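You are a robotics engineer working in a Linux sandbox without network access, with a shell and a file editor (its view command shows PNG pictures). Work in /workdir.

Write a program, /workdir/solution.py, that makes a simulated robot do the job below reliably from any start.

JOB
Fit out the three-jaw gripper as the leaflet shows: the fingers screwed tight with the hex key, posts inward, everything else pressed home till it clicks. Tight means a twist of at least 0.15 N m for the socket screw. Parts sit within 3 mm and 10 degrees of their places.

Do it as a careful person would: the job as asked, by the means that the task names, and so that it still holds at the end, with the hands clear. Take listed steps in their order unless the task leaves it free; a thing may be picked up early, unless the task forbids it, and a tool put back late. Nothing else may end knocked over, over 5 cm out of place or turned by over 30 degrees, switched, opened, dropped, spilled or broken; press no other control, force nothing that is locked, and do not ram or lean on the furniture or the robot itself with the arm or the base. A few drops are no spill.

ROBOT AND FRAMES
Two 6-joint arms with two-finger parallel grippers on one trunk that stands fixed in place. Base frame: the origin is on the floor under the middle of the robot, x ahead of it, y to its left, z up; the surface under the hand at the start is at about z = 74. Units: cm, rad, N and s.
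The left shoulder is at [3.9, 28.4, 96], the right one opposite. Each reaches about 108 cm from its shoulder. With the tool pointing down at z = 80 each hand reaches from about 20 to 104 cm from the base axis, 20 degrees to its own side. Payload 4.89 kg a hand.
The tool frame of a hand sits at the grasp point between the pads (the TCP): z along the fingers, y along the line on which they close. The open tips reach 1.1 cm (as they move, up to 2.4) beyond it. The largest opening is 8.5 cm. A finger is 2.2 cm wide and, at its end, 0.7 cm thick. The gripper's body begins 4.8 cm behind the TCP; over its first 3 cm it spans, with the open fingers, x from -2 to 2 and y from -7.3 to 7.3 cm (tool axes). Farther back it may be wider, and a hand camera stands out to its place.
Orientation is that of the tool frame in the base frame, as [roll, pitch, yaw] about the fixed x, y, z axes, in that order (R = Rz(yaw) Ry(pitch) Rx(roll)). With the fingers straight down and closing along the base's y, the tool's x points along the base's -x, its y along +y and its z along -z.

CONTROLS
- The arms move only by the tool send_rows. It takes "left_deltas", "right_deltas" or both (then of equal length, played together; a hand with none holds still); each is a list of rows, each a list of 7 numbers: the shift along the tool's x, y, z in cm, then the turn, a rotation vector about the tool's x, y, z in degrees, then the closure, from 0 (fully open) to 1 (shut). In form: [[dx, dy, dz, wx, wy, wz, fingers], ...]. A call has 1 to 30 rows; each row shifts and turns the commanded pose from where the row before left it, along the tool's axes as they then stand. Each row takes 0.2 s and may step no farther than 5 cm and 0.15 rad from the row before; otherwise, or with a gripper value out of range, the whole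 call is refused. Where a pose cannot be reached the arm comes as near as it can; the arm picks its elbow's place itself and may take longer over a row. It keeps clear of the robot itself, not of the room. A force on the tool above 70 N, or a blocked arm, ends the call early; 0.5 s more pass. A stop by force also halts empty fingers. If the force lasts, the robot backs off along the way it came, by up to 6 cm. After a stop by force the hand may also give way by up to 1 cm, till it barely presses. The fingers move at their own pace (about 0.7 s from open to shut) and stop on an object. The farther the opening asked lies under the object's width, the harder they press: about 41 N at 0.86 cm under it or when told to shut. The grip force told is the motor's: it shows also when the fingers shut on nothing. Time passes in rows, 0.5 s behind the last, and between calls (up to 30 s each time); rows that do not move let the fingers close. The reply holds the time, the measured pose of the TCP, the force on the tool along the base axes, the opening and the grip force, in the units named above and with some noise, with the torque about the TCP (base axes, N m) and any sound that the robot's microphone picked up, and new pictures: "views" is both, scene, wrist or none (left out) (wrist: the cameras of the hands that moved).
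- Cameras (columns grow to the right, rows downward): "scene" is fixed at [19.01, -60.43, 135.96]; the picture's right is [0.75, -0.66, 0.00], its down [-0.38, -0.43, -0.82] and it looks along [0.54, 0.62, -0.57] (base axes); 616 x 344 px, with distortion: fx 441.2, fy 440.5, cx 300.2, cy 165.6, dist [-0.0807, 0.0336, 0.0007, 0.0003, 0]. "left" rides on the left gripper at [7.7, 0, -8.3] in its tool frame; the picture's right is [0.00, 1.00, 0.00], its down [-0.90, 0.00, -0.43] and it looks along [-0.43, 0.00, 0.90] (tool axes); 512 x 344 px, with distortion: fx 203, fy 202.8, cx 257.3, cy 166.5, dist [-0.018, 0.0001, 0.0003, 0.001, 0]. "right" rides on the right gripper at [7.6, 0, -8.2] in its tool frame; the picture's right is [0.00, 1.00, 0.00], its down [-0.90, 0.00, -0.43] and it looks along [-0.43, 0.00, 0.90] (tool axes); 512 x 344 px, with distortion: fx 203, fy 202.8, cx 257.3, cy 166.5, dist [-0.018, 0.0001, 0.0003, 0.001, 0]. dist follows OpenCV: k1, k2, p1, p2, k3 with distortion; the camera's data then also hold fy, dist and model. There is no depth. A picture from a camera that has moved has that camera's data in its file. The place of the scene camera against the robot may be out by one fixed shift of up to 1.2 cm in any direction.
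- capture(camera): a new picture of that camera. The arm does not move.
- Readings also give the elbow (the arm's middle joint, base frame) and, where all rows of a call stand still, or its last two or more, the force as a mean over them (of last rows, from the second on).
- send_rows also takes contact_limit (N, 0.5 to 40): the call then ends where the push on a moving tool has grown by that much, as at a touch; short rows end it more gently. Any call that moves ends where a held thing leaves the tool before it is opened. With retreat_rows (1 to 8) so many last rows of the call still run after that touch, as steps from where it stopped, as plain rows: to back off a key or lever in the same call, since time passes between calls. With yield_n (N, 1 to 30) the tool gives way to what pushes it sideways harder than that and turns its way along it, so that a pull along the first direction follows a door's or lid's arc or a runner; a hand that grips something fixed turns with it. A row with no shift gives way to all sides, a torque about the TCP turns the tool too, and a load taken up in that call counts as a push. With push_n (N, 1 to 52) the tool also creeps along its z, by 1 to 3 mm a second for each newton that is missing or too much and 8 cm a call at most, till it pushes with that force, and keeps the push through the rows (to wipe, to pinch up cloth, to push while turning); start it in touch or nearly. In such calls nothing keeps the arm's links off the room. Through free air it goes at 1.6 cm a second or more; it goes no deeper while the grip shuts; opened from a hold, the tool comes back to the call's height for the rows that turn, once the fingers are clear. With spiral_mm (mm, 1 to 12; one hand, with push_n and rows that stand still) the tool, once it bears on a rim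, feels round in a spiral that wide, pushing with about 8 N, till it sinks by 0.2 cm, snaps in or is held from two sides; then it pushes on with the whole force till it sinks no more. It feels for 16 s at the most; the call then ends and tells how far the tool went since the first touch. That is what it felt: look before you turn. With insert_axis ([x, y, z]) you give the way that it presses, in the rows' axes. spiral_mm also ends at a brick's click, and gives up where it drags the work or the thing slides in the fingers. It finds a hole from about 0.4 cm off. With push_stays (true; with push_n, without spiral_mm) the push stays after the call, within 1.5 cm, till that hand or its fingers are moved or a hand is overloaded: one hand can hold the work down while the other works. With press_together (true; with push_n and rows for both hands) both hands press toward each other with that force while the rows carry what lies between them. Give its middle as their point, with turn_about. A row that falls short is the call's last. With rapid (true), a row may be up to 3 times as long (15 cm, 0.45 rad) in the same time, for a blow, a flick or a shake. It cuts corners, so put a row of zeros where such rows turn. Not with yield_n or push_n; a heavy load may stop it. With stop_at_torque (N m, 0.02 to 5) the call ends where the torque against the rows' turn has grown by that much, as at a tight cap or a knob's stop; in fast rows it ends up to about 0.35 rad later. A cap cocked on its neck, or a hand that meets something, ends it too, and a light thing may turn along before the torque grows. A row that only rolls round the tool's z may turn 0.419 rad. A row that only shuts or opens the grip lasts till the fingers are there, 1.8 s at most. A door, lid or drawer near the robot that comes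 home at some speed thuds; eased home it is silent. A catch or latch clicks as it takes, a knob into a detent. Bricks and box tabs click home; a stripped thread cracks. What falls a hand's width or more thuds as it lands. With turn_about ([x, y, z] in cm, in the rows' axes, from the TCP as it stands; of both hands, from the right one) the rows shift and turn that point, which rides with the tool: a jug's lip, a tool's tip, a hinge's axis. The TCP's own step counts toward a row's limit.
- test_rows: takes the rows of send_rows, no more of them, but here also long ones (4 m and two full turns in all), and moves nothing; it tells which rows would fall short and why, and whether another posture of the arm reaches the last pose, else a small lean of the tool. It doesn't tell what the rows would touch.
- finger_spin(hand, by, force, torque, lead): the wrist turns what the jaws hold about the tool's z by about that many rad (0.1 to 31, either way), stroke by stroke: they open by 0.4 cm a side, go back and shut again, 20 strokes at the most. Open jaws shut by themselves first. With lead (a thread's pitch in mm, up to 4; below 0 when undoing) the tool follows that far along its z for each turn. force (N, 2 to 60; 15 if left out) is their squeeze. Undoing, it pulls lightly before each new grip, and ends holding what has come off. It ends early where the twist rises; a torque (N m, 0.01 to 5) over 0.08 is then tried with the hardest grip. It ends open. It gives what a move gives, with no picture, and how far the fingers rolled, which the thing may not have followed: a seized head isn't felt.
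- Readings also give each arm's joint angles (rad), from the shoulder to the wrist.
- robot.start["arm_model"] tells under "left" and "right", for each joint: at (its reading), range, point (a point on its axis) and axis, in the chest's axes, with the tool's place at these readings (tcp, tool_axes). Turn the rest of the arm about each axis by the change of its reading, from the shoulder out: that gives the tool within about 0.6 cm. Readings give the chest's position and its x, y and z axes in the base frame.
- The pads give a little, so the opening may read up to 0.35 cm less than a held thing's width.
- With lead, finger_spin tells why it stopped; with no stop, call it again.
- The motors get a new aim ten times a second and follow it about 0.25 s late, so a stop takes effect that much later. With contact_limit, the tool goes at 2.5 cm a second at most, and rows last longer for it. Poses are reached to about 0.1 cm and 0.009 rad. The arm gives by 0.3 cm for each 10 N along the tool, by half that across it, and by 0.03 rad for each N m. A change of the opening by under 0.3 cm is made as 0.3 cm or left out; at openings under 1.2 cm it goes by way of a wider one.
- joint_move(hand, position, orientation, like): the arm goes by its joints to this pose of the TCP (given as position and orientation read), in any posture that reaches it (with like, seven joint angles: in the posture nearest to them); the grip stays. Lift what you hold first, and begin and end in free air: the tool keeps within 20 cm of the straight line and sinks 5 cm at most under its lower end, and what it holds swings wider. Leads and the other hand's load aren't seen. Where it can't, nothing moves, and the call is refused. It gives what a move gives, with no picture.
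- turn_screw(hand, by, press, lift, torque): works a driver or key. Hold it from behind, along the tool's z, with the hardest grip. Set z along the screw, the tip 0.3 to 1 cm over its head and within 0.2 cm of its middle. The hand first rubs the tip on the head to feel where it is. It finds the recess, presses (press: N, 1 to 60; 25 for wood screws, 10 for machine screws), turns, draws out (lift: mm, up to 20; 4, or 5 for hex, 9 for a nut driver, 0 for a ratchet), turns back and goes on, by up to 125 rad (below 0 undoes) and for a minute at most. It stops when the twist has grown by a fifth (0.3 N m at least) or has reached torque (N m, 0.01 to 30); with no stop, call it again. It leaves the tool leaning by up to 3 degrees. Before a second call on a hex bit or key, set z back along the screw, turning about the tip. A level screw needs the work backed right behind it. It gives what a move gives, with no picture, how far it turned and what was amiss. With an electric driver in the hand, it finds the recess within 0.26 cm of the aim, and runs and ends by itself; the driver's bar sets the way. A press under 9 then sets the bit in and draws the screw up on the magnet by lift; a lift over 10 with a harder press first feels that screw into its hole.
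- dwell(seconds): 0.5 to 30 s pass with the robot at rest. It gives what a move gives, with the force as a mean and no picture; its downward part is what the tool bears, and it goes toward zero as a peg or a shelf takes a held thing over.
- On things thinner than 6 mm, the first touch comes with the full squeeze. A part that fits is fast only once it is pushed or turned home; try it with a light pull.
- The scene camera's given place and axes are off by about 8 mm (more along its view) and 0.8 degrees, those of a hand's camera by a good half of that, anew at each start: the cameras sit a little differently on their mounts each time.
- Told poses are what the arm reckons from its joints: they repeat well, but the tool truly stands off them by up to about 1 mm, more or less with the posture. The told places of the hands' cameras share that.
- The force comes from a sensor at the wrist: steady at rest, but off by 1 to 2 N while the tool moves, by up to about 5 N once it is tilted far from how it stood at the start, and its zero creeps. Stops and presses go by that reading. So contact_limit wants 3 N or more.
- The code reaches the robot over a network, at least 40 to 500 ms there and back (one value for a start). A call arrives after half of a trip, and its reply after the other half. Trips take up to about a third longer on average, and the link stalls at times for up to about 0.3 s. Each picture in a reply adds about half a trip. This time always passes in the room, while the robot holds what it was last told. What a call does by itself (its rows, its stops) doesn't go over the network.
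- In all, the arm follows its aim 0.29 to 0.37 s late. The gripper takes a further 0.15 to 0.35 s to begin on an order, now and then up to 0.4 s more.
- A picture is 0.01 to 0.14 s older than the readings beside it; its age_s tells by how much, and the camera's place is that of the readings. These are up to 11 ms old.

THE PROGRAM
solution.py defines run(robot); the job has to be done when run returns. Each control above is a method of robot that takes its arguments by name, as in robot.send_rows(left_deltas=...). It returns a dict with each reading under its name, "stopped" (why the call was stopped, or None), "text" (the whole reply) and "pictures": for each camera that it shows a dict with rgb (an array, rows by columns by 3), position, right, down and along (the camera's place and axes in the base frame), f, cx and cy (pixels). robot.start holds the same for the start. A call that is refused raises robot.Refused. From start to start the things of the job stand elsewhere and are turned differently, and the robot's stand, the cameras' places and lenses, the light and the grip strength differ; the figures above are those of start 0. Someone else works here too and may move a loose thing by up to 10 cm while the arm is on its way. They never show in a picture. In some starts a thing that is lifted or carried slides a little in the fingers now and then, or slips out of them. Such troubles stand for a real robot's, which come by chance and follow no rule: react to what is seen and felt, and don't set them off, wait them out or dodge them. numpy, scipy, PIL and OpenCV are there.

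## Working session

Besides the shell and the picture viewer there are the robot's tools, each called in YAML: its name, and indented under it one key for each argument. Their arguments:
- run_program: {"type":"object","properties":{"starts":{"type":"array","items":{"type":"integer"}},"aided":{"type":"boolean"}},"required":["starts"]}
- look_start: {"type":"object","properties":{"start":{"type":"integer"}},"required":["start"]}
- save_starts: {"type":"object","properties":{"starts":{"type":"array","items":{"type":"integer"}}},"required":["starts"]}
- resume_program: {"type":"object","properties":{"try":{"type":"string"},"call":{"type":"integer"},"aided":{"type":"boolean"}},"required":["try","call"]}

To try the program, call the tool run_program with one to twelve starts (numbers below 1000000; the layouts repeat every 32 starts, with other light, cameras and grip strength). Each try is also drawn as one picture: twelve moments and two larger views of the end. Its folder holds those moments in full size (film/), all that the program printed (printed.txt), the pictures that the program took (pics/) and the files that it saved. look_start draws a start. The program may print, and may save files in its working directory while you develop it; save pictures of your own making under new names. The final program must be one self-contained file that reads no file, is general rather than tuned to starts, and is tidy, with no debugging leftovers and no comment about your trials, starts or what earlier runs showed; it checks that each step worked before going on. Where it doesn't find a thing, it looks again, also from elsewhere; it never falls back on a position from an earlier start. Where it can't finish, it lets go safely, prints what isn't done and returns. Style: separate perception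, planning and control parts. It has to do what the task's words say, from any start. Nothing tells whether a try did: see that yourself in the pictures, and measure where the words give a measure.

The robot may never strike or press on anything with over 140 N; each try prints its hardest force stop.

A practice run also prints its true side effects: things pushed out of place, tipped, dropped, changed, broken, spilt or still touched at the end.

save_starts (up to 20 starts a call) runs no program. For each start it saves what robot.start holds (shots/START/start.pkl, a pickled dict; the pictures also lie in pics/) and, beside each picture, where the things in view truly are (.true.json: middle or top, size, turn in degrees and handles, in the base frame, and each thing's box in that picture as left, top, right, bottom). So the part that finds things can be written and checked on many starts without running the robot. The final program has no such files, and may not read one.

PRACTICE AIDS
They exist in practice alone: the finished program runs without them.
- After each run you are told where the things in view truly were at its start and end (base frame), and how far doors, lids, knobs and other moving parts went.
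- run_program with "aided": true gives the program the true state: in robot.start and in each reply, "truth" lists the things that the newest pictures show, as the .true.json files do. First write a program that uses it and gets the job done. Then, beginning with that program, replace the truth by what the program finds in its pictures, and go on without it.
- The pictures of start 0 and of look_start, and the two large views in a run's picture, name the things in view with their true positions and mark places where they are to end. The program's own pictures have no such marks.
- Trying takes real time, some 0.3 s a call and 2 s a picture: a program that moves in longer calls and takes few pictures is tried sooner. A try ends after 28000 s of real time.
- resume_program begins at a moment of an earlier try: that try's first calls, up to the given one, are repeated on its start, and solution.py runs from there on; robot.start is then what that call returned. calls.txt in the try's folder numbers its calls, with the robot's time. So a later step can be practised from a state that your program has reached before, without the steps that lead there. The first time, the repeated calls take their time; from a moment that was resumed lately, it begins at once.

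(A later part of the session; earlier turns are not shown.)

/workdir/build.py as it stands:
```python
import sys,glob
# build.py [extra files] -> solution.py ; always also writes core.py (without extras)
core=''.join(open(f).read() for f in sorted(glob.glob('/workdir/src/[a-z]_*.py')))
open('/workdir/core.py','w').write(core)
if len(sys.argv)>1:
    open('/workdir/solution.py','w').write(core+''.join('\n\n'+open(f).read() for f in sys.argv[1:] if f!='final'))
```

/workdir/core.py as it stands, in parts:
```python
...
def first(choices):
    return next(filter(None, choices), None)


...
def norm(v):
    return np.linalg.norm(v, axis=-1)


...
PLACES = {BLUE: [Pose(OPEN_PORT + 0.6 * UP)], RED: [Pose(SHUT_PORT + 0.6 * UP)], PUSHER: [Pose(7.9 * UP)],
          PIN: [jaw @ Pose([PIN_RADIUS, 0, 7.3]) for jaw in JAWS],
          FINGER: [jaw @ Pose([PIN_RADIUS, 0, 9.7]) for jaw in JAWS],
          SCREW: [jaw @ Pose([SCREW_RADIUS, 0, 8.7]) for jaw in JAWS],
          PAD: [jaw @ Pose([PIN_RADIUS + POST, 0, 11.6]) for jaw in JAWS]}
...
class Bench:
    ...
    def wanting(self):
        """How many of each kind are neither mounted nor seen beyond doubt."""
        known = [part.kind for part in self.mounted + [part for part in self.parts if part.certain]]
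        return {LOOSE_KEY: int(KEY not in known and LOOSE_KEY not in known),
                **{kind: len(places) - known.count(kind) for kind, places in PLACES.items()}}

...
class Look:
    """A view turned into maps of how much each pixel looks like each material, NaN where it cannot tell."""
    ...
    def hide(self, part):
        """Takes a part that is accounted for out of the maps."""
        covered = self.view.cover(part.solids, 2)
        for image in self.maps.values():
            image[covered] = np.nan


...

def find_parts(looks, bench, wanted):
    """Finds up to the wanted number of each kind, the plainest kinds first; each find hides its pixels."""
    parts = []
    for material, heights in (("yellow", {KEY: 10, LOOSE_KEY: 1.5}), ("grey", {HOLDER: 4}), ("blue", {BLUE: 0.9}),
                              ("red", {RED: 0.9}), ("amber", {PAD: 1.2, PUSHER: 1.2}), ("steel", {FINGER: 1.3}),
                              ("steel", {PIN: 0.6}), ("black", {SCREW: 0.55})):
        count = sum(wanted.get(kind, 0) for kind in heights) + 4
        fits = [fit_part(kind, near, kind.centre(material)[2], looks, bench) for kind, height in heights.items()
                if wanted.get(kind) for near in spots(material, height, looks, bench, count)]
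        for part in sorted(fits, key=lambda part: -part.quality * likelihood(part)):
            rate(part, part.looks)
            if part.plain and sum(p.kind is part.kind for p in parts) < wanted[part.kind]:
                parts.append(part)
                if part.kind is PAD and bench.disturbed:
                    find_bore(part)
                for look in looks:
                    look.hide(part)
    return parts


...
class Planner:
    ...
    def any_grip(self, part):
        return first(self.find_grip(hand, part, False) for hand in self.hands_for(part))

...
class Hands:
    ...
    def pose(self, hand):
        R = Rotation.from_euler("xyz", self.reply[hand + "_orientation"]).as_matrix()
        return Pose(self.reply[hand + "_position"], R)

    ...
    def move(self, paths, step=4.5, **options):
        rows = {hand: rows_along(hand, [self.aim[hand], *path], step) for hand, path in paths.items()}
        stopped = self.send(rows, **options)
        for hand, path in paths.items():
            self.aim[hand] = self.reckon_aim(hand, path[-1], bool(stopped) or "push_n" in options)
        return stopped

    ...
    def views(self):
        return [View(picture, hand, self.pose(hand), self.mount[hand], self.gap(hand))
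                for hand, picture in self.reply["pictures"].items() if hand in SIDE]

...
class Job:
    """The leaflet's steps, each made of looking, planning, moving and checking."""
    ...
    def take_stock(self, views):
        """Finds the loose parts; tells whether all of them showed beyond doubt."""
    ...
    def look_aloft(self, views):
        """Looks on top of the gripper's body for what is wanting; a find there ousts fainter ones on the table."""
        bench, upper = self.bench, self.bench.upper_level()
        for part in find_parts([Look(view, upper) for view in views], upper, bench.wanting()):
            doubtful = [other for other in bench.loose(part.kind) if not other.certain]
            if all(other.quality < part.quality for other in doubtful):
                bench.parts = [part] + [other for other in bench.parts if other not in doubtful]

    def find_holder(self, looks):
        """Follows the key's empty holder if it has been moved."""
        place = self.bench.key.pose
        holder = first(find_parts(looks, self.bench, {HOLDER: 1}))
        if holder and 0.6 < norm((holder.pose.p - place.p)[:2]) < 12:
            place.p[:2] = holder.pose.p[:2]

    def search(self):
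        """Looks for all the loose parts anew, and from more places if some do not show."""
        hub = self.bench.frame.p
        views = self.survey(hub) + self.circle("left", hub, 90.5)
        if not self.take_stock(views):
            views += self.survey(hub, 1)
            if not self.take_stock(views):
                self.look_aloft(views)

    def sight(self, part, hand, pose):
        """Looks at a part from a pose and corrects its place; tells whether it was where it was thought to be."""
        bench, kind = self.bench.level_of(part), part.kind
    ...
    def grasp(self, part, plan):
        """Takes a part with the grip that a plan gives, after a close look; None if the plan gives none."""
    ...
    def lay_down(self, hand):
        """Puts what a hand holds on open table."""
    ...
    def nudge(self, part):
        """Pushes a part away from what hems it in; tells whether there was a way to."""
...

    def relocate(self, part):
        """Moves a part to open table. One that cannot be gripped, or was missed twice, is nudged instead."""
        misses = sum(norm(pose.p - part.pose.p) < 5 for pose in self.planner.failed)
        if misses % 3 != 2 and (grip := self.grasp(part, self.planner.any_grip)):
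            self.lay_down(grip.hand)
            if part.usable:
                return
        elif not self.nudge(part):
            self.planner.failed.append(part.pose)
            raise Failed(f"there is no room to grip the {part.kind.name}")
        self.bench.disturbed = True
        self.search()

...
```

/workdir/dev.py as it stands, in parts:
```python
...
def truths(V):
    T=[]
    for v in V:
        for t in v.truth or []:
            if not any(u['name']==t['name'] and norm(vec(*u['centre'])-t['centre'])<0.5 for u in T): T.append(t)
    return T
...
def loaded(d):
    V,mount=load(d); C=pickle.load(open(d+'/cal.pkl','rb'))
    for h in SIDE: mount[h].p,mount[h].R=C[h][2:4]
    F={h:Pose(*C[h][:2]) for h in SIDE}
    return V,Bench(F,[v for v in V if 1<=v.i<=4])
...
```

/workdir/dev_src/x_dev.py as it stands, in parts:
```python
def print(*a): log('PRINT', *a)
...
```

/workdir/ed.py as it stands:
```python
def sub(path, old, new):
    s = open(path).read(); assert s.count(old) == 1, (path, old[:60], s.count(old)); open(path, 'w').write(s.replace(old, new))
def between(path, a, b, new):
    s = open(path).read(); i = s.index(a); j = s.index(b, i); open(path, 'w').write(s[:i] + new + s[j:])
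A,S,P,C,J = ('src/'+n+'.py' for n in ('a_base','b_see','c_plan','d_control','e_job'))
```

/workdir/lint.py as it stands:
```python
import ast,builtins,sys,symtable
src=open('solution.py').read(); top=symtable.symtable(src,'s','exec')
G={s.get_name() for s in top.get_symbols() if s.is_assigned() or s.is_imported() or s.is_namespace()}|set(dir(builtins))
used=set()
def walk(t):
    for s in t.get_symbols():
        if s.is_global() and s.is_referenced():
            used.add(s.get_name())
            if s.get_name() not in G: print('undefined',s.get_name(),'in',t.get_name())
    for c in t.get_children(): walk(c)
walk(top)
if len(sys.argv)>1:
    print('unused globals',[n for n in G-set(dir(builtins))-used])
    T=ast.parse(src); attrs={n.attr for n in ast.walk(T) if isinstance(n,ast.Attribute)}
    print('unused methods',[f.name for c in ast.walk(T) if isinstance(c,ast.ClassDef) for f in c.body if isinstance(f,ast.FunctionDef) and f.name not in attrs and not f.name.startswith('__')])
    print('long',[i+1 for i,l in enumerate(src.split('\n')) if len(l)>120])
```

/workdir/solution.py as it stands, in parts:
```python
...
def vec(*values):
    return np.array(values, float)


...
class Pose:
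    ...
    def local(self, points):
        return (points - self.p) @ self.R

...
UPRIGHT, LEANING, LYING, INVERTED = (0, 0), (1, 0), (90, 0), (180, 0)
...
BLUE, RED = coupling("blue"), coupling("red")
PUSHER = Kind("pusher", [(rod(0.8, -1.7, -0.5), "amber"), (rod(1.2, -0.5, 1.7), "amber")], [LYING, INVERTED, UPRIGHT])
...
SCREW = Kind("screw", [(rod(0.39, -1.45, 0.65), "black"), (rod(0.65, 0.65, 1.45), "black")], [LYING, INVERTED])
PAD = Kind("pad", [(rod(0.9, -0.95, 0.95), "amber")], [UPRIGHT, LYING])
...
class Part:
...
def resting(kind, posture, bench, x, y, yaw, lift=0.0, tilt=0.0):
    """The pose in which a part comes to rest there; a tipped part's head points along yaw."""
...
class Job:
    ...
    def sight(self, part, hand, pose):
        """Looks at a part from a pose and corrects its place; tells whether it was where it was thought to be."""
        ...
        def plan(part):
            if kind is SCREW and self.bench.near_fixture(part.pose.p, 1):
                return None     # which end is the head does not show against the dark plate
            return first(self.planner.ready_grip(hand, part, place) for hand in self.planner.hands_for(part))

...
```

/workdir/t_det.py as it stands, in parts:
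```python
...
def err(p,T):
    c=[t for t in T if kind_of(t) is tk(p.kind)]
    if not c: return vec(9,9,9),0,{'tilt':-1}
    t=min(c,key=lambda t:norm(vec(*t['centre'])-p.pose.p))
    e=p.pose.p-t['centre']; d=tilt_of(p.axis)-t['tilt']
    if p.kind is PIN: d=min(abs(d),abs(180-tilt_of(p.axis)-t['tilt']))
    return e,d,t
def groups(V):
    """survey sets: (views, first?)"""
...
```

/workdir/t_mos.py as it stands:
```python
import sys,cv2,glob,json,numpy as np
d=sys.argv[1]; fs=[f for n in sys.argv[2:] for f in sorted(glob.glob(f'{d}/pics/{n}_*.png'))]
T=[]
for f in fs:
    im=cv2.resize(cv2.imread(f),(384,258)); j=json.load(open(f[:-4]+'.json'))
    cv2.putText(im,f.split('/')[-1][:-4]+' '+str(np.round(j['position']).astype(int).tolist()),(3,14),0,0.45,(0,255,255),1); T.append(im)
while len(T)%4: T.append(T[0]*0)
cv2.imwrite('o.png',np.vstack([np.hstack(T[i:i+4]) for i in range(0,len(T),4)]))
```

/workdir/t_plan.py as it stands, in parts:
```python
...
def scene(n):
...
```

```bash
cd /workdir && python3 - <<'E'
from ed import *
sub(S,'''def find_parts(looks, bench, wanted):
    """Finds up to the wanted number of each kind, the plainest kinds first; each find hides its pixels."""
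''','''def find_parts(looks, bench, wanted, faint=False):
    """Finds up to the wanted number of each kind, the plainest kinds first; each find hides its pixels."""
''')
sub(S,'''            if part.plain and sum(p.kind is part.kind for p in parts) < wanted[part.kind]:
''','''            shows = part.plain or faint and part.quality > 0.15
            if shows and sum(p.kind is part.kind for p in parts) < wanted[part.kind]:
''')
sub(J,'''    def find_holder(self, looks):
''','''    def look_among(self, views):
        """Looks for what is wanting beside other parts, since things that touch spoil each other's outlines.

        A faint find counts if a plain one shows next to it once it is left out."""
        bench, looks = self.bench, [Look(view, self.bench) for view in views]
        for look, part in itertools.product(looks, bench.parts):
            look.hide(part)
        finds = find_parts(looks, bench, bench.wanting(), faint=True)
        bench.parts += [part for part in finds if part.plain and part.certain]
        for faint in (part for part in finds if not part.plain):
            others = find_parts(looks, bench, bench.wanting())
            if beside := first(part for part in others if part.certain and norm(part.pose.p - faint.pose.p) < 5):
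                bench.parts += [beside, faint]

    def find_holder(self, looks):
''')
sub(J,'''                self.look_aloft(views)

''','''                self.look_aloft(views)
                self.look_among(views)

''')
sub(J,'''    def relocate(self, part):
''','''    def make_room(self, part):
        """Moves a part's nearest neighbour away; tells whether there was one to move."""
        def distance(other):
            return norm(other.pose.p - part.pose.p)

        others = [other for other in self.bench.parts if other is not part and other.kind in PLACES]
        neighbour = first(other for other in sorted(others, key=distance)
                          if distance(other) < 9 and self.planner.any_grip(other))
        if neighbour and (grip := self.grasp(neighbour, self.planner.any_grip)):
            self.lay_down(grip.hand)
        return neighbour is not None

    def relocate(self, part):
''')
sub(J,'''        elif not self.nudge(part):
''','''        elif not (self.nudge(part) or self.make_room(part)):
''')
E
python3 build.py; cat > t_4.py <<'E'
from t_det import *
def go(d):
    V,B=loaded(d); views,_=groups(V)[1]; B.disturbed=True; views=views[:20]
    J=Job.__new__(Job); J.bench=B; t=time.time(); ok=J.take_stock(views); n=len(B.parts); t1=time.time()
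    if not ok: J.look_aloft(views); J.look_among(views)
    T=truths(views)
    return f'{d} {ok} {n} {t1-t:.0f}s {time.time()-t1:.0f}s '+str([(p.kind.name,p.posture,round(float(p.quality),2),err(p,T)[0].round(2).tolist(),round(err(p,T)[1])) for p in B.parts[n:]])+str({k.name:v for k,v in B.wanting().items() if v})
if __name__=='__main__':
    cv2.setNumThreads(1)
    with Pool(2) as p:
        for o in p.imap(go,sys.argv[1:]): print(o,flush=True)
E
export OMP_NUM_THREADS=1 OPENBLAS_NUM_THREADS=1; grep -n STOCK runs/044_start{4,6,22}/log.txt | cut -c1-220; timeout 400 python3 t_4.py runs/044_start4 runs/044_start6
```

```text
runs/044_start4/log.txt:15:STOCK True key50 blu34 red39 pus61 pad57 pad55 pad54 fin50 fin48 fin32 pin40 pin38 pin34 scr38 scr37 scr34
runs/044_start4/log.txt:40:STOCK False key49 blu34 red39 pus59 pad55 pad54 pad54 fin45 fin32(90, 90) pin40 pin35 pin31 scr36 scr35 scr34
runs/044_start4/log.txt:46:STOCK False key46 blu34 red39 pus60 pad58 pad56 pad54 fin46 pin40 pin39 pin32 scr36 scr36 scr34
runs/044_start6/log.txt:15:STOCK True key51 blu35 red54 pad61 pad55 pad55 pus51 fin56 fin55 fin47 pin47 pin41 pin40 scr39 scr30 scr25
runs/044_start6/log.txt:40:STOCK False key51 blu34 red50 pad59 pad56 pad56 pus53 fin54 fin39(90, 90) pin47 pin44 pin42 scr39 scr27 scr24
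runs/044_start6/log.txt:46:STOCK False key47 blu37 red49 pad61 pad58 pad58 pus54 fin50 fin39(90, 90) pin49 pin47 pin45 scr41 scr25 scr22
runs/044_start22/log.txt:15:STOCK True key52 blu41 red47 pad62 pad60 pus60 pad56 fin57 fin55 fin51 pin39 pin38 pin37 scr43 scr42 scr42
runs/044_start22/log.txt:39:STOCK False key53 blu37 red45 pad57 pus57 pad42(90, 0) fin54 fin54 fin51 pin39 pin37 pin35 scr42 scr40 scr39
runs/044_start22/log.txt:45:STOCK False key51 blu37 red44 pad60 pus58 pad45(90, 0) fin54 fin56 fin51 pin45 pin37 pin35 scr42 scr41 scr39
runs/044_start4 False 14 35s 30s [('finger', (0, 0), 0.24, [-0.05, 0.03, 0.0], 0), ('finger', (90, 90), 0.33, [-0.17, -0.32, 0.01], -1), ('finger', (90, -90), 0.2, [0.07, -0.04, 0.01], -1)]{'finger': -1}
runs/044_start6 False 15 35s 12s [('finger', (0, 0), 0.47, [-0.16, 0.05, 0.0], 0)]{}
```

```bash
cd /workdir && python3 - <<'E'
from ed import *
between(J,'    def look_among(self, views):','    def find_holder(self, looks):','''    def look_among(self, views):
        """Looks for what is wanting beside other parts, since things that touch spoil each other's outlines.

        With a faint find left out its neighbour may show plainly, and then the other way round."""
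        bench = self.bench

        def plain_finds(looks, faint):
            return [part for part in find_parts(looks, bench, bench.wanting(), faint) if part.plain and part.certain]

        while any(bench.wanting().values()):
            looks = [Look(view, bench) for view in views]
            for look, part in itertools.product(looks, bench.parts):
                look.hide(part)
            finds = plain_finds(looks, True) or plain_finds(looks, False)
            if not finds:
                return
            bench.parts += finds

''')
E
python3 build.py; export OMP_NUM_THREADS=1 OPENBLAS_NUM_THREADS=1; timeout 400 python3 t_4.py runs/044_start4 runs/044_start22
```

```text
runs/044_start4 False 14 35s 30s [('finger', (0, 0), 0.24, [-0.05, 0.03, 0.0], 0), ('finger', (90, 90), 0.36, [0.14, 0.03, 0.01], -1)]{}
runs/044_start22 False 15 35s 6s [('pad', (0, 0), 0.58, [0.04, -0.08, 0.05], 0)]{}
```

```bash
cd /workdir && cat > t_mock.py <<'E'
from t_plan import *
B,P=scene(24); J=Job.__new__(Job); J.bench,J.planner=B,P
c=B.frame@vec(-11,-0.3,0); p=Part(SCREW,resting(SCREW,LYING,B,*c[:2],100),0.4,LYING); B.parts.append(p)
J.grasp=lambda part,plan: (print('grasp',part.kind.name,B.frame.local(part.pose.p).round(1)),plan(part))[1]
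J.lay_down=lambda hand: print('lay',hand)
print(J.make_room(p))
E
cat > t_mock2.py <<'E'
from t_252 import *
J=Job.__new__(Job); J.bench=B; J.missed=[]; J.make_way=lambda h:None
class H: 
    look=staticmethod(lambda paths:[V('044_left',4)]); way_to=staticmethod(lambda h,p:[p])
J.hands=H
p=Part(PUSHER,Pose([49.19,3.98,76.5]),0.51,UPRIGHT); pads=[Part(PAD,Pose(q),0.5) for q in ([31.18,-7.68,74.95],[33.66,-1.22,74.95],[49.5,-21.4,74.95])]
B.parts=[p,*pads]; print(J.sight(p,'left',Pose()))
q=Part(RED,resting(RED,LYING,B,55,14,0),0.4,LYING)
for i in range(2):
    B.parts=[q,p,*pads]
    try: print(J.sight(q,'left',Pose()))
    except Failed as e: print('Failed',e)
E
export OMP_NUM_THREADS=1 OPENBLAS_NUM_THREADS=1; (python3 t_mock.py &  python3 t_mock2.py; wait); python3 build.py final; python3 lint.py x; wc -l solution.py; rm -rf src_v10; cp -r src src_v10; diff solution.py runs/043_start247/solution.py | grep -c '^[<>]'
```

```text
grasp pad [-14.1  -2.7   0.9]
lay right
True
[47.4390168  -3.01252081 73.99987426]
True
Failed the red coupling is not where it was seen
True
unused globals ['run']
unused methods []
long []
2249 solution.py
50
```

run_program:
  starts: [252,288,290,291,293,296,298,301,303,308,311,318]

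```text
start 252: the program ran to its end; ended at 1571 s after 620 calls; force stops 0; side effects: none; picture: runs/045_start252/film.png
truly, at the start (base frame, cm): gripper finger middle [56.8, 8.4, 76.3], turned 179.0 degrees; gripper finger middle [45.2, -16.5, 76.3], turned -1.0 degrees; gripper finger middle [35.3, -15.3, 76.3], turned -48.0 degrees; brass pusher middle [49.3, 7.1, 75.2], turned -47.0 degrees; blue air coupling middle [32.0, 8.5, 74.8], turned -92.0 degrees; red air coupling middle [53.5, 28.7, 74.8], turned -165.0 degrees; dowel pin middle [40.1, 10.5, 74.5], turned 123.0 degrees; dowel pin middle [60.1, 31.2, 74.5], turned -52.0 degrees; dowel pin middle [44.7, 36.0, 74.5], turned 23.0 degrees; socket screw middle [36.8, 30.2, 74.5], turned -134.0 degrees; socket screw middle [57.8, -7.8, 74.5], turned 138.0 degrees; socket screw middle [24.6, 16.0, 74.5], turned 172.0 degrees; orange finger pad middle [33.7, -1.2, 74.9], turned 164.0 degrees; orange finger pad middle [31.3, -7.6, 74.9], turned 169.0 degrees; orange finger pad middle [49.6, -21.4, 74.9], turned -144.0 degrees; stores carton middle [79.2, 44.0, 78.9], turned -88.0 degrees
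truly, at the end (base frame, cm): gripper finger middle [52.0, -3.0, 83.7], turned -1.0 degrees; gripper finger middle [45.2, -6.9, 83.7], turned -119.0 degrees; gripper finger middle [45.3, 0.9, 83.7], turned 120.0 degrees; brass pusher middle [47.5, -3.0, 81.9], turned -132.0 degrees; blue air coupling middle [39.6, -0.6, 78.6], turned 91.0 degrees; red air coupling middle [39.6, -5.4, 78.6], turned 131.0 degrees; dowel pin middle [45.3, -6.9, 81.3], turned 125.0 degrees; dowel pin middle [52.0, -3.0, 81.3], turned 120.0 degrees; socket screw middle [44.5, 2.3, 81.9], turned 168.0 degrees; socket screw middle [44.5, -8.3, 81.9], turned 167.0 degrees; socket screw middle [53.6, -3.0, 81.9], turned 74.0 degrees; orange finger pad middle [46.0, -5.5, 85.6], turned 176.0 degrees; orange finger pad middle [46.1, -0.5, 85.6], turned 173.0 degrees; orange finger pad middle [50.4, -3.0, 85.6], turned -128.0 degrees; stores carton middle [79.2, 44.0, 78.9], turned -88.0 degrees; stores carton middle [78.9, 27.8, 77.9], turned -87.0 degrees
The gripper is fitted out.

start 288: the program ran to its end; ended at 1684 s after 658 calls; force stops 0; side effects: none; picture: runs/045_start288/film.png
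truly, at the start (base frame, cm): gripper finger middle [73.0, -39.4, 76.3], turned 14.0 degrees; gripper finger middle [73.0, -16.1, 76.3], turned -17.0 degrees; gripper finger middle [58.5, -26.2, 76.3], turned 130.0 degrees; brass pusher middle [66.4, -23.1, 75.2], turned -150.0 degrees; blue air coupling middle [84.1, 9.4, 74.8], turned -94.0 degrees; red air coupling middle [57.0, 10.0, 74.8], turned 86.0 degrees; dowel pin middle [64.7, 4.4, 75.3], turned -147.0 degrees; dowel pin middle [58.1, -2.8, 74.5], turned -54.0 degrees; dowel pin middle [83.5, 28.5, 74.5], turned -64.0 degrees; socket screw middle [78.3, 29.7, 74.5], turned 176.0 degrees; socket screw middle [82.6, 19.6, 74.5], turned 158.0 degrees; socket screw middle [56.8, -11.7, 74.5], turned -162.0 degrees; orange finger pad middle [69.8, 7.3, 74.9], turned 59.0 degrees; orange finger pad middle [68.6, -34.7, 74.9], turned 163.0 degrees; orange finger pad middle [81.2, -14.3, 74.9], turned -61.0 degrees; tee-handle hex key middle [75.4, -26.2, 79.5], turned -25.0 degrees
truly, at the end (base frame, cm): gripper finger middle [77.0, -3.0, 83.7], turned 0.0 degrees; gripper finger middle [70.3, -6.9, 83.7], turned -120.0 degrees; gripper finger middle [70.3, 0.9, 83.7], turned 120.0 degrees; brass pusher middle [72.5, -3.0, 81.9], turned -120.0 degrees; blue air coupling middle [64.6, -0.6, 78.6], turned 75.0 degrees; red air coupling middle [64.6, -5.4, 78.6], turned 106.0 degrees; dowel pin middle [77.0, -3.0, 81.3], turned 45.0 degrees; dowel pin middle [70.3, 0.9, 81.3], turned 63.0 degrees; dowel pin middle [70.3, -6.9, 81.3], turned -19.0 degrees; socket screw middle [69.5, -8.3, 81.9], turned 139.0 degrees; socket screw middle [69.5, 2.3, 81.9], turned 32.0 degrees; socket screw middle [78.6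, -3.0, 81.9], turned -118.0 degrees; orange finger pad middle [75.4, -3.0, 85.6], turned 109.0 degrees; orange finger pad middle [71.1, -5.6, 85.6], turned -167.0 degrees; orange finger pad middle [71.1, -0.5, 85.6], turned -48.0 degrees; tee-handle hex key middle [75.5, -26.3, 79.5], turned -24.0 degrees
Trouble: the pad did not go in
The gripper is fitted out.

start 290: the program crashed; ended at 26 s after 9 calls; force stops 0; side effects: none; picture: runs/045_start290/film.png
truly, at the start (base frame, cm): gripper finger middle [54.8, -10.6, 76.3], turned 149.0 degrees; gripper finger middle [38.9, -12.5, 76.3], turned 111.0 degrees; gripper finger middle [57.7, -21.4, 76.3], turned 106.0 degrees; brass pusher middle [35.3, 7.7, 75.2], turned 40.0 degrees; blue air coupling middle [49.3, 34.5, 74.8], turned 79.0 degrees; red air coupling middle [25.9, 20.1, 74.8], turned 13.0 degrees; dowel pin middle [29.3, 11.1, 74.5], turned 2.0 degrees; dowel pin middle [57.1, 39.7, 74.5], turned 67.0 degrees; dowel pin middle [56.9, -2.3, 74.5], turned 24.0 degrees; socket screw middle [51.7, 11.0, 74.5], turned 91.0 degrees; socket screw middle [57.9, 21.0, 74.5], turned 37.0 degrees; socket screw middle [25.4, 4.1, 74.5], turned 156.0 degrees; orange finger pad middle [52.7, -24.4, 74.9], turned 167.0 degrees; orange finger pad middle [48.9, -23.7, 74.9], turned 5.0 degrees; orange finger pad middle [46.1, -17.1, 74.9], turned 174.0 degrees; stores carton middle [78.9, 32.8, 77.9], turned -87.0 degrees
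truly, at the end (base frame, cm): gripper finger middle [54.8, -10.6, 76.3], turned 149.0 degrees; gripper finger middle [38.9, -12.5, 76.3], turned 111.0 degrees; gripper finger middle [57.7, -21.4, 76.3], turned 106.0 degrees; brass pusher middle [35.3, 7.7, 75.2], turned 40.0 degrees; red air coupling middle [25.9, 20.1, 74.8], turned 13.0 degrees; dowel pin middle [29.3, 11.1, 74.5], turned 2.0 degrees; dowel pin middle [56.9, -2.3, 74.5], turned 24.0 degrees; socket screw middle [51.7, 11.0, 74.5], turned 91.0 degrees; socket screw middle [57.9, 21.0, 74.5], turned 37.0 degrees; socket screw middle [25.4, 4.1, 74.5], turned 156.0 degrees; orange finger pad middle [52.7, -24.4, 74.9], turned 167.0 degrees; orange finger pad middle [48.9, -23.7, 74.9], turned 5.0 degrees; orange finger pad middle [46.1, -17.1, 74.9], turned 174.0 degrees; tee-handle hex key middle [41.5, -35.3, 79.5], turned 3.0 degrees; screw holder middle [49.0, 23.5, 74.8], turned -90.0 degrees; coupling holder middle [38.0, 25.8, 74.6], turned -90.0 degrees
Traceback (most recent call last):
  File "solution.py", line 2248, in run
    left = Job(robot).work()
  File "solution.py", line 2238, in work
    if self.attempt(self.get_bearings, tries=3):
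       ~~~~~~~~~~~~^^^^^^^^^^^^^^^^^^^^^^^^^^^^
  File "solution.py", line 2203, in attempt
    step(*arguments)
    ~~~~^^^^^^^^^^^^
  File "solution.py", line 1624, in get_bearings
    fixtures[hand] = calibrate(close + [view for view in overview[4:] if view.hand == hand], fixture)
                     ~~~~~~~~~^^^^^^^^^^^^^^^^^^^^^^^^^^^^^^^^^^^^^^^^^^^^^^^^^^^^^^^^^^^^^^^^^^^^^^^
  File "solution.py", line 513, in calibrate
    fits = [fit_edges(views, rough.shifted(shift)) for shift in [0, *ring(1, 0, 6)]]
            ~~~~~~~~~^^^^^^^^^^^^^^^^^^^^^^^^^^^^^
  File "solution.py", line 494, in fit_edges
    found, normal, rise = find_edges(view, grey, fixture @ points[use], across[use] @ fixture.R.T, reach)
                          ~~~~~~~~~~^^^^^^^^^^^^^^^^^^^^^^^^^^^^^^^^^^^^^^^^^^^^^^^^^^^^^^^^^^^^^^^^^^^^^
  File "solution.py", line 463, in find_edges
    profile = sample(image, pixels[:, None] + offsets[:, None] * normal[:, None], np.nan)
  File "solution.py", line 374, in sample
    values = cv2.remap(image.astype(np.float32), flat, None, cv2.INTER_LINEAR,
cv2.error: OpenCV(4.12.0) /io/opencv/modules/imgproc/src/imgwarp.cpp:1703: error: (-215:Assertion failed) !_map1.empty() in function 'remap'

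start 291: the program ran to its end; ended at 1603 s after 653 calls; force stops 0; side effects: none; picture: runs/045_start291/film.png
truly, at the start (base frame, cm): gripper finger middle [65.9, -11.6, 76.3], turned -114.0 degrees; gripper finger middle [41.8, 2.2, 76.3], turned 41.0 degrees; gripper finger middle [51.8, -10.2, 76.3], turned -29.0 degrees; brass pusher middle [51.2, -19.1, 75.2], turned 131.0 degrees; blue air coupling middle [68.0, 35.5, 74.8], turned 173.0 degrees; red air coupling middle [56.4, 34.5, 74.8], turned 26.0 degrees; dowel pin middle [34.9, 6.8, 74.5], turned -88.0 degrees; dowel pin middle [67.1, 27.5, 74.5], turned -50.0 degrees; dowel pin middle [63.0, 37.2, 74.5], turned -160.0 degrees; socket screw middle [36.8, 20.5, 74.5], turned 94.0 degrees; socket screw middle [43.2, 15.5, 74.5], turned 137.0 degrees; socket screw middle [40.2, 24.9, 74.5], turned -5.0 degrees; orange finger pad middle [68.3, 8.7, 74.9], turned -150.0 degrees; orange finger pad middle [37.7, 11.6, 74.9], turned 9.0 degrees; orange finger pad middle [40.3, -15.2, 74.9], turned 26.0 degrees; tee-handle hex key middle [54.2, -37.5, 79.5], turned 34.0 degrees
truly, at the end (base frame, cm): gripper finger middle [55.3, 5.9, 83.7], turned 120.0 degrees; gripper finger middle [62.0, 2.0, 83.7], turned 0.0 degrees; gripper finger middle [55.2, -1.9, 83.7], turned -120.0 degrees; brass pusher middle [57.5, 2.0, 81.9], turned -33.0 degrees; blue air coupling middle [49.6, 4.4, 78.6], turned 89.0 degrees; red air coupling middle [49.6, -0.4, 78.6], turned 123.0 degrees; dowel pin middle [55.3, -1.9, 81.3], turned -88.0 degrees; dowel pin middle [55.3, 5.9, 81.3], turned -88.0 degrees; dowel pin middle [62.0, 2.0, 81.3], turned 25.0 degrees; socket screw middle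 [54.5, -3.3, 81.9], turned 137.0 degrees; socket screw middle [54.5, 7.3, 81.9], turned 180.0 degrees; socket screw middle [63.6, 2.0, 81.9], turned 101.0 degrees; orange finger pad middle [60.4, 2.0, 85.6], turned 176.0 degrees; orange finger pad middle [56.0, 4.5, 85.6], turned 14.0 degrees; orange finger pad middle [56.0, -0.5, 85.6], turned 45.0 degrees; tee-handle hex key middle [54.2, -37.6, 79.5], turned 34.0 degrees
Trouble: the fingers did not close on the pusher
The gripper is fitted out.

start 293: the program ran to its end; ended at 1408 s after 565 calls; force stops 0; side effects: none; picture: runs/045_start293/film.png
truly, at the start (base frame, cm): gripper finger middle [63.0, -32.2, 76.3], turned 31.0 degrees; gripper finger middle [49.6, -16.6, 76.3], turned 167.0 degrees; gripper finger middle [62.3, -8.2, 76.3], turned 104.0 degrees; brass pusher middle [44.6, 11.4, 75.2], turned -68.0 degrees; blue air coupling middle [55.5, 22.4, 74.8], turned 37.0 degrees; red air coupling middle [80.2, 37.7, 74.8], turned -65.0 degrees; dowel pin middle [70.9, 26.8, 74.5], turned 51.0 degrees; dowel pin middle [71.9, -10.0, 74.5], turned -173.0 degrees; dowel pin middle [40.6, 35.6, 74.5], turned 94.0 degrees; socket screw middle [77.2, 31.1, 74.5], turned -126.0 degrees; socket screw middle [47.1, -6.5, 74.5], turned 157.0 degrees; socket screw middle [44.6, 4.7, 74.5], turned -93.0 degrees; orange finger pad middle [57.2, -8.8, 74.9], turned 139.0 degrees; orange finger pad middle [52.4, -9.9, 74.9], turned 14.0 degrees; orange finger pad middle [70.3, -6.2, 74.9], turned -125.0 degrees; tee-handle hex key middle [50.9, -29.9, 79.5], turned 28.0 degrees
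truly, at the end (base frame, cm): gripper finger middle [67.0, 7.0, 83.7], turned 0.0 degrees; gripper finger middle [60.2, 10.9, 83.7], turned 120.0 degrees; gripper finger middle [60.2, 3.1, 83.7], turned -120.0 degrees; brass pusher middle [62.5, 7.0, 81.9], turned 120.0 degrees; blue air coupling middle [54.6, 9.4, 78.6], turned 75.0 degrees; red air coupling middle [54.6, 4.6, 78.6], turned 136.0 degrees; dowel pin middle [60.2, 10.9, 81.3], turned 44.0 degrees; dowel pin middle [67.0, 7.0, 81.3], turned 118.0 degrees; socket screw middle [59.5, 1.7, 81.9], turned 108.0 degrees; socket screw middle [59.5, 12.3, 81.9], turned -149.0 degrees; socket screw middle [68.6, 7.0, 81.9], turned 78.0 degrees; orange finger pad middle [61.0, 9.5, 85.6], turned 147.0 degrees; orange finger pad middle [61.0, 4.4, 85.6], turned 21.0 degrees; orange finger pad middle [65.4, 7.0, 85.6], turned -102.0 degrees; tee-handle hex key middle [50.8, -29.9, 79.5], turned 29.0 degrees; key holder middle [50.9, -29.9, 76.2], turned -62.0 degrees
The gripper is fitted out.

start 296: the program ran to its end; ended at 1594 s after 642 calls; force stops 0; side effects: none; picture: runs/045_start296/film.png
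truly, at the start (base frame, cm): gripper finger middle [53.6, -16.6, 76.3], turned -138.0 degrees; gripper finger middle [40.5, -35.4, 76.3], turned 15.0 degrees; gripper finger middle [44.5, -17.6, 76.3], turned 14.0 degrees; brass pusher middle [37.3, 27.4, 75.2], turned 175.0 degrees; blue air coupling middle [56.3, 32.4, 74.8], turned -98.0 degrees; red air coupling middle [42.3, -8.5, 74.8], turned -178.0 degrees; dowel pin middle [72.6, 25.6, 74.5], turned -150.0 degrees; dowel pin middle [61.7, -12.0, 74.9], turned -100.0 degrees; dowel pin middle [45.3, 4.1, 74.5], turned 176.0 degrees; socket screw middle [36.4, 7.2, 74.5], turned -138.0 degrees; socket screw middle [43.4, 15.0, 74.5], turned 51.0 degrees; socket screw middle [41.4, 3.9, 74.5], turned 108.0 degrees; orange finger pad middle [47.9, -24.7, 74.9], turned -142.0 degrees; orange finger pad middle [38.0, -4.9, 74.9], turned -101.0 degrees; orange finger pad middle [70.0, -28.2, 74.9], turned -47.0 degrees; tee-handle hex key middle [55.6, -25.1, 79.5], turned -2.0 degrees
truly, at the end (base frame, cm): gripper finger middle [55.3, 0.9, 83.7], turned 120.0 degrees; gripper finger middle [55.3, -6.9, 83.7], turned -121.0 degrees; gripper finger middle [62.0, -3.0, 83.7], turned 0.0 degrees; brass pusher middle [57.5, -3.0, 81.9], turned 120.0 degrees; blue air coupling middle [49.6, -0.6, 78.6], turned 79.0 degrees; red air coupling middle [49.6, -5.4, 78.6], turned -73.0 degrees; dowel pin middle [55.3, -6.9, 81.3], turned -40.0 degrees; dowel pin middle [55.3, 0.9, 81.3], turned 105.0 degrees; socket screw middle [63.6, -3.0, 81.9], turned 78.0 degrees; socket screw middle [54.5, -8.3, 81.9], turned 124.0 degrees; socket screw middle [54.5, 2.3, 81.9], turned -175.0 degrees; orange finger pad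 middle [56.1, -5.5, 85.6], turned -127.0 degrees; orange finger pad middle [60.4, -3.0, 85.6], turned -106.0 degrees; orange finger pad middle [56.1, -0.5, 85.6], turned -66.0 degrees; tee-handle hex key middle [55.5, -25.2, 79.5], turned -1.0 degrees; coupling holder middle [48.0, 20.8, 74.6], turned -90.0 degrees
The gripper is fitted out.

start 298: the program ran to its end; ended at 1810 s after 665 calls; force stops 0; side effects: none; picture: runs/045_start298/film.png
truly, at the start (base frame, cm): gripper finger middle [55.4, -21.2, 76.3], turned 151.0 degrees; gripper finger middle [67.0, -28.4, 76.3], turned 73.0 degrees; gripper finger middle [35.5, -18.8, 76.3], turned 123.0 degrees; brass pusher middle [32.0, 34.8, 75.2], turned -125.0 degrees; blue air coupling middle [37.6, 7.5, 74.8], turned 177.0 degrees; red air coupling middle [46.4, 39.3, 74.8], turned 99.0 degrees; dowel pin middle [37.1, 34.9, 74.5], turned -82.0 degrees; dowel pin middle [68.3, 31.8, 74.5], turned 68.0 degrees; dowel pin middle [34.6, 1.1, 74.5], turned -26.0 degrees; socket screw middle [56.0, 10.7, 74.9], turned 38.0 degrees; socket screw middle [31.0, 11.4, 74.5], turned -151.0 degrees; socket screw middle [51.6, 14.1, 74.5], turned -72.0 degrees; orange finger pad middle [41.9, -12.7, 74.9], turned 7.0 degrees; orange finger pad middle [34.6, -11.9, 74.9], turned -53.0 degrees; orange finger pad middle [67.2, -36.8, 74.9], turned 176.0 degrees; tee-handle hex key middle [49.4, -30.5, 79.5], turned -4.0 degrees
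truly, at the end (base frame, cm): gripper finger middle [50.2, 5.9, 83.7], turned 120.0 degrees; gripper finger middle [57.0, 2.0, 83.7], turned 1.0 degrees; gripper finger middle [50.2, -1.9, 83.7], turned -120.0 degrees; brass pusher middle [52.5, 2.0, 81.9], turned 104.0 degrees; blue air coupling middle [44.6, 4.4, 78.6], turned 77.0 degrees; red air coupling middle [44.6, -0.4, 78.6], turned 117.0 degrees; dowel pin middle [50.2, -1.9, 81.4], turned -34.0 degrees; dowel pin middle [57.0, 2.0, 81.4], turned 118.0 degrees; dowel pin middle [50.3, 5.9, 81.3], turned 26.0 degrees; socket screw middle [58.6, 2.0, 81.9], turned 80.0 degrees; socket screw middle [49.5, 7.3, 81.9], turned -163.0 degrees; socket screw middle [49.5, -3.3, 81.9], turned 110.0 degrees; orange finger pad middle [55.4, 2.0, 85.6], turned 10.0 degrees; orange finger pad middle [51.0, 4.5, 85.6], turned -50.0 degrees; orange finger pad middle [51.0, -0.6, 85.6], turned -138.0 degrees; tee-handle hex key middle [49.7, -30.5, 79.5], turned -3.0 degrees
Trouble: the fingers did not close on the screw
The gripper is fitted out.

start 301: the program ran to its end; ended at 1801 s after 711 calls; force stops 0; side effects: none; picture: runs/045_start301/film.png
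truly, at the start (base frame, cm): gripper finger middle [48.4, -19.5, 76.3], turned -69.0 degrees; gripper finger middle [29.5, -20.2, 76.3], turned -180.0 degrees; gripper finger middle [40.8, -16.6, 76.3], turned -121.0 degrees; brass pusher middle [51.2, 32.2, 75.2], turned 54.0 degrees; blue air coupling middle [39.2, 37.5, 74.8], turned 31.0 degrees; red air coupling middle [45.9, 7.5, 74.8], turned 2.0 degrees; dowel pin middle [27.9, -6.7, 74.5], turned 143.0 degrees; dowel pin middle [61.8, 28.7, 74.5], turned -172.0 degrees; dowel pin middle [56.4, 22.4, 74.5], turned -135.0 degrees; socket screw middle [29.1, -1.6, 74.5], turned 106.0 degrees; socket screw middle [33.8, 3.7, 74.5], turned 81.0 degrees; socket screw middle [54.9, -16.1, 74.5], turned 111.0 degrees; orange finger pad middle [33.7, -2.7, 74.9], turned 173.0 degrees; orange finger pad middle [50.1, -40.5, 74.9], turned -6.0 degrees; orange finger pad middle [31.7, -14.7, 74.9], turned 155.0 degrees; stores carton middle [79.9, -34.7, 78.4], turned -95.0 degrees
truly, at the end (base frame, cm): gripper finger middle [45.3, 0.9, 83.7], turned 120.0 degrees; gripper finger middle [45.2, -6.9, 83.7], turned -120.0 degrees; gripper finger middle [52.0, -3.0, 83.7], turned 0.0 degrees; brass pusher middle [47.5, -3.0, 81.9], turned 121.0 degrees; blue air coupling middle [39.6, -0.6, 78.6], turned 75.0 degrees; red air coupling middle [39.6, -5.4, 78.6], turned 124.0 degrees; socket screw middle [53.6, -3.0, 81.9], turned -103.0 degrees; socket screw middle [44.5, -8.3, 81.9], turned 110.0 degrees; socket screw middle [44.4, 2.3, 81.9], turned -151.0 degrees; orange finger pad middle [46.1, -0.5, 85.6], turned -159.0 degrees; orange finger pad middle [46.0, -5.5, 85.6], turned 7.0 degrees; orange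 finger pad middle [50.4, -3.0, 85.6], turned 148.0 degrees; stores carton middle [79.9, -34.7, 78.4], turned -95.0 degrees; stores carton middle [78.5, -51.3, 77.8], turned -91.0 degrees; screw holder middle [49.0, 18.5, 74.8], turned -90.0 degrees; gripper leaflet middle [73.1, -4.1, 87.3], turned -81.0 degrees
Trouble: the fingers did not close on the pin
The gripper is fitted out.

start 303: the program ran to its end; ended at 1917 s after 714 calls; force stops 0; side effects: none; picture: runs/045_start303/film.png
truly, at the start (base frame, cm): gripper finger middle [49.5, -14.1, 76.3], turned -26.0 degrees; gripper finger middle [42.5, -16.5, 76.3], turned 54.0 degrees; gripper finger middle [49.6, -27.6, 76.3], turned 3.0 degrees; brass pusher middle [32.8, 4.7, 75.2], turned -97.0 degrees; blue air coupling middle [46.3, 37.0, 74.8], turned 49.0 degrees; red air coupling middle [36.7, 33.5, 74.8], turned 156.0 degrees; dowel pin middle [31.1, 31.7, 74.5], turned -70.0 degrees; dowel pin middle [63.3, -2.5, 74.5], turned -79.0 degrees; dowel pin middle [58.6, 38.4, 74.5], turned 0.0 degrees; socket screw middle [43.1, 15.0, 74.5], turned 145.0 degrees; socket screw middle [54.9, 9.4, 75.3], turned -34.0 degrees; socket screw middle [63.0, 12.5, 74.5], turned 90.0 degrees; orange finger pad middle [59.7, -10.1, 74.9], turned 115.0 degrees; orange finger pad middle [46.8, 14.7, 74.9], turned -7.0 degrees; orange finger pad middle [49.3, -20.5, 74.9], turned -131.0 degrees; tee-handle hex key middle [58.9, -30.0, 79.5], turned -25.0 degrees
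truly, at the end (base frame, cm): gripper finger middle [57.0, 2.0, 83.7], turned 0.0 degrees; gripper finger middle [50.2, 5.8, 83.7], turned 119.0 degrees; gripper finger middle [50.2, -1.9, 83.7], turned -119.0 degrees; brass pusher middle [52.5, 2.0, 81.9], turned 120.0 degrees; blue air coupling middle [44.6, 4.4, 78.6], turned 77.0 degrees; red air coupling middle [44.6, -0.4, 78.6], turned 133.0 degrees; dowel pin middle [50.2, -1.9, 81.4], turned -15.0 degrees; dowel pin middle [57.0, 2.0, 81.4], turned 58.0 degrees; dowel pin middle [50.3, 5.9, 81.3], turned 160.0 degrees; socket screw middle [58.6, 2.0, 81.9], turned 106.0 degrees; socket screw middle [49.5, 7.3, 81.9], turned 136.0 degrees; socket screw middle [49.5, -3.3, 81.9], turned 121.0 degrees; orange finger pad middle [51.0, 4.5, 85.6], turned 146.0 degrees; orange finger pad middle [55.4, 2.0, 85.6], turned 2.0 degrees; orange finger pad middle [51.0, -0.5, 85.6], turned -113.0 degrees; tee-handle hex key middle [58.8, -30.0, 79.5], turned -25.0 degrees
Trouble: the fingers did not close on the screw
Trouble: the fingers did not close on the pin
The gripper is fitted out.

start 308: the program ran to its end; ended at 1610 s after 637 calls; force stops 0; side effects: none; picture: runs/045_start308/film.png
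truly, at the start (base frame, cm): gripper finger middle [37.1, -1.4, 76.3], turned -101.0 degrees; gripper finger middle [54.0, -25.7, 76.3], turned 171.0 degrees; gripper finger middle [60.8, -10.8, 76.3], turned 103.0 degrees; brass pusher middle [45.5, -13.1, 75.2], turned 14.0 degrees; blue air coupling middle [45.5, 17.9, 74.8], turned -170.0 degrees; red air coupling middle [58.4, 34.1, 74.8], turned 95.0 degrees; dowel pin middle [53.8, -6.6, 75.0], turned -127.0 degrees; dowel pin middle [52.4, 34.4, 74.5], turned -118.0 degrees; socket screw middle [37.2, 30.3, 74.5], turned -96.0 degrees; socket screw middle [35.7, 11.0, 74.5], turned 64.0 degrees; socket screw middle [61.9, -0.4, 74.5], turned -1.0 degrees; orange finger pad middle [46.4, -20.3, 74.9], turned 58.0 degrees; orange finger pad middle [40.8, -11.9, 74.9], turned 148.0 degrees; orange finger pad middle [35.6, -12.1, 74.9], turned 163.0 degrees; tee-handle hex key middle [50.5, -38.2, 79.5], turned -26.0 degrees; key holder middle [50.5, -38.2, 76.2], turned -116.0 degrees
truly, at the end (base frame, cm): gripper finger middle [50.2, -1.9, 83.7], turned -120.0 degrees; gripper finger middle [50.3, 5.9, 83.7], turned 119.0 degrees; gripper finger middle [57.0, 2.0, 83.7], turned 0.0 degrees; brass pusher middle [52.5, 2.0, 81.9], turned -121.0 degrees; blue air coupling middle [44.6, 4.4, 78.6], turned 75.0 degrees; red air coupling middle [44.6, -0.4, 78.6], turned 121.0 degrees; dowel pin middle [50.2, -1.9, 81.4], turned 1.0 degrees; dowel pin middle [57.0, 2.0, 81.4], turned -14.0 degrees; dowel pin middle [50.3, 5.9, 81.3], turned 123.0 degrees; socket screw middle [49.5, 7.3, 81.9], turned 161.0 degrees; socket screw middle [49.4, -3.3, 81.9], turned 125.0 degrees; socket screw middle [58.6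, 2.0, 81.9], turned 137.0 degrees; orange finger pad middle [51.0, -0.5, 85.6], turned 80.0 degrees; orange finger pad middle [55.4, 2.0, 85.6], turned 153.0 degrees; orange finger pad middle [51.1, 4.5, 85.6], turned 162.0 degrees; tee-handle hex key middle [50.4, -38.2, 79.5], turned -25.0 degrees
The gripper is fitted out.

start 311: the program ran to its end; ended at 1435 s after 570 calls; force stops 0; side effects: none; picture: runs/045_start311/film.png
truly, at the start (base frame, cm): gripper finger middle [72.0, -35.9, 76.3], turned -69.0 degrees; gripper finger middle [71.4, -24.6, 76.3], turned -141.0 degrees; gripper finger middle [51.2, -20.7, 76.3], turned 134.0 degrees; brass pusher middle [66.7, 17.1, 75.2], turned -178.0 degrees; blue air coupling middle [37.4, 13.4, 74.8], turned 21.0 degrees; red air coupling middle [51.4, 34.7, 74.8], turned -134.0 degrees; dowel pin middle [55.9, 34.0, 74.5], turned 121.0 degrees; dowel pin middle [66.6, 11.1, 74.5], turned -75.0 degrees; dowel pin middle [42.8, 4.6, 74.5], turned 100.0 degrees; socket screw middle [68.4, 27.3, 74.5], turned 174.0 degrees; socket screw middle [62.1, 36.1, 74.5], turned 154.0 degrees; socket screw middle [35.0, 27.0, 74.5], turned -109.0 degrees; orange finger pad middle [48.4, 16.4, 74.9], turned -143.0 degrees; orange finger pad middle [58.6, -16.0, 74.9], turned -82.0 degrees; orange finger pad middle [63.4, -9.8, 74.9], turned -163.0 degrees; screw holder middle [59.0, 23.5, 74.8], turned -90.0 degrees
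truly, at the end (base frame, cm): gripper finger middle [55.2, 5.9, 83.7], turned 120.0 degrees; gripper finger middle [55.3, -1.9, 83.7], turned -118.0 degrees; gripper finger middle [62.0, 2.1, 83.7], turned 1.0 degrees; brass pusher middle [57.5, 2.0, 81.9], turned 120.0 degrees; blue air coupling middle [49.6, 4.4, 78.6], turned 76.0 degrees; red air coupling middle [49.6, -0.4, 78.6], turned 126.0 degrees; dowel pin middle [55.3, -1.9, 81.3], turned 124.0 degrees; dowel pin middle [55.3, 5.9, 81.3], turned 11.0 degrees; socket screw middle [63.6, 2.0, 81.9], turned 85.0 degrees; socket screw middle [54.5, -3.3, 81.9], turned 116.0 degrees; socket screw middle [54.4, 7.3, 81.9], turned 173.0 degrees; orange finger pad middle [56.0, 4.5, 85.6], turned -156.0 degrees; orange finger pad middle [56.0, -0.5, 85.6], turned -72.0 degrees; orange finger pad middle [60.4, 2.0, 85.6], turned -140.0 degrees; screw holder middle [59.0, 23.5, 74.8], turned -90.0 degrees; stores carton middle [88.9, 32.8, 77.9], turned -87.0 degrees
The gripper is fitted out.

start 318: the program ran to its end; ended at 1575 s after 610 calls; force stops 0; side effects: none; picture: runs/045_start318/film.png
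truly, at the start (base frame, cm): gripper finger middle [52.6, -17.2, 76.3], turned 137.0 degrees; gripper finger middle [56.5, -28.3, 76.3], turned 29.0 degrees; gripper finger middle [32.5, -35.4, 76.3], turned 7.0 degrees; brass pusher middle [43.3, -20.2, 75.2], turned -101.0 degrees; blue air coupling middle [36.1, 19.1, 74.8], turned -122.0 degrees; red air coupling middle [62.7, 10.5, 74.8], turned 136.0 degrees; dowel pin middle [35.2, 26.1, 74.5], turned 36.0 degrees; dowel pin middle [61.2, -2.9, 74.5], turned 144.0 degrees; dowel pin middle [63.7, 4.5, 74.5], turned 173.0 degrees; socket screw middle [60.8, 29.2, 74.5], turned 66.0 degrees; socket screw middle [43.7, 10.3, 74.5], turned 127.0 degrees; socket screw middle [35.6, 13.4, 74.5], turned -159.0 degrees; orange finger pad middle [29.9, -17.0, 74.9], turned -160.0 degrees; orange finger pad middle [52.4, 7.9, 74.9], turned -51.0 degrees; orange finger pad middle [40.4, -26.6, 74.9], turned -17.0 degrees; tee-handle hex key middle [48.0, -28.4, 79.5], turned -18.0 degrees
truly, at the end (base frame, cm): gripper finger middle [50.2, 0.9, 83.7], turned 120.0 degrees; gripper finger middle [57.0, -3.0, 83.7], turned 0.0 degrees; gripper finger middle [50.3, -6.9, 83.7], turned -120.0 degrees; brass pusher middle [52.5, -3.0, 81.9], turned -120.0 degrees; blue air coupling middle [44.6, -0.6, 78.6], turned 75.0 degrees; red air coupling middle [44.6, -5.4, 78.6], turned 120.0 degrees; dowel pin middle [50.3, 0.9, 81.3], turned 110.0 degrees; dowel pin middle [57.0, -3.0, 81.3], turned -130.0 degrees; dowel pin middle [50.3, -6.9, 81.4], turned 32.0 degrees; socket screw middle [49.5, -8.3, 81.9], turned 137.0 degrees; socket screw middle [58.6, -3.0, 81.9], turned 95.0 degrees; socket screw middle [49.5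, 2.3, 81.9], turned -161.0 degrees; orange finger pad middle [51.0, -0.5, 85.6], turned -167.0 degrees; orange finger pad middle [55.4, -3.0, 85.6], turned -17.0 degrees; orange finger pad middle [51.1, -5.5, 85.6], turned -48.0 degrees; tee-handle hex key middle [47.9, -28.3, 79.5], turned -17.0 degrees
The gripper is fitted out.
```

```bash
cd /workdir && ls runs/045_start290/pics/*.png | sed 's/.*\///; s/.png//' | tr '\n' ' '; python3 t_mos.py runs/045_start290 000 001 002 003 004 005 006 007 008 009 010; cat runs/045_start290/calls.txt
```

```text
000_left 000_right 000_scene 001_left 001_right 002_left 002_right 004_left 004_right 005_left 005_right 008_left 010_left 011_left 012_left 1 2.6 s send_rows
2 5.3 s send_rows
3 8.0 s send_rows
4 10.7 s send_rows
5 15.0 s send_rows
6 19.1 s send_rows
7 21.4 s send_rows
8 23.6 s send_rows
9 25.9 s send_rows
```

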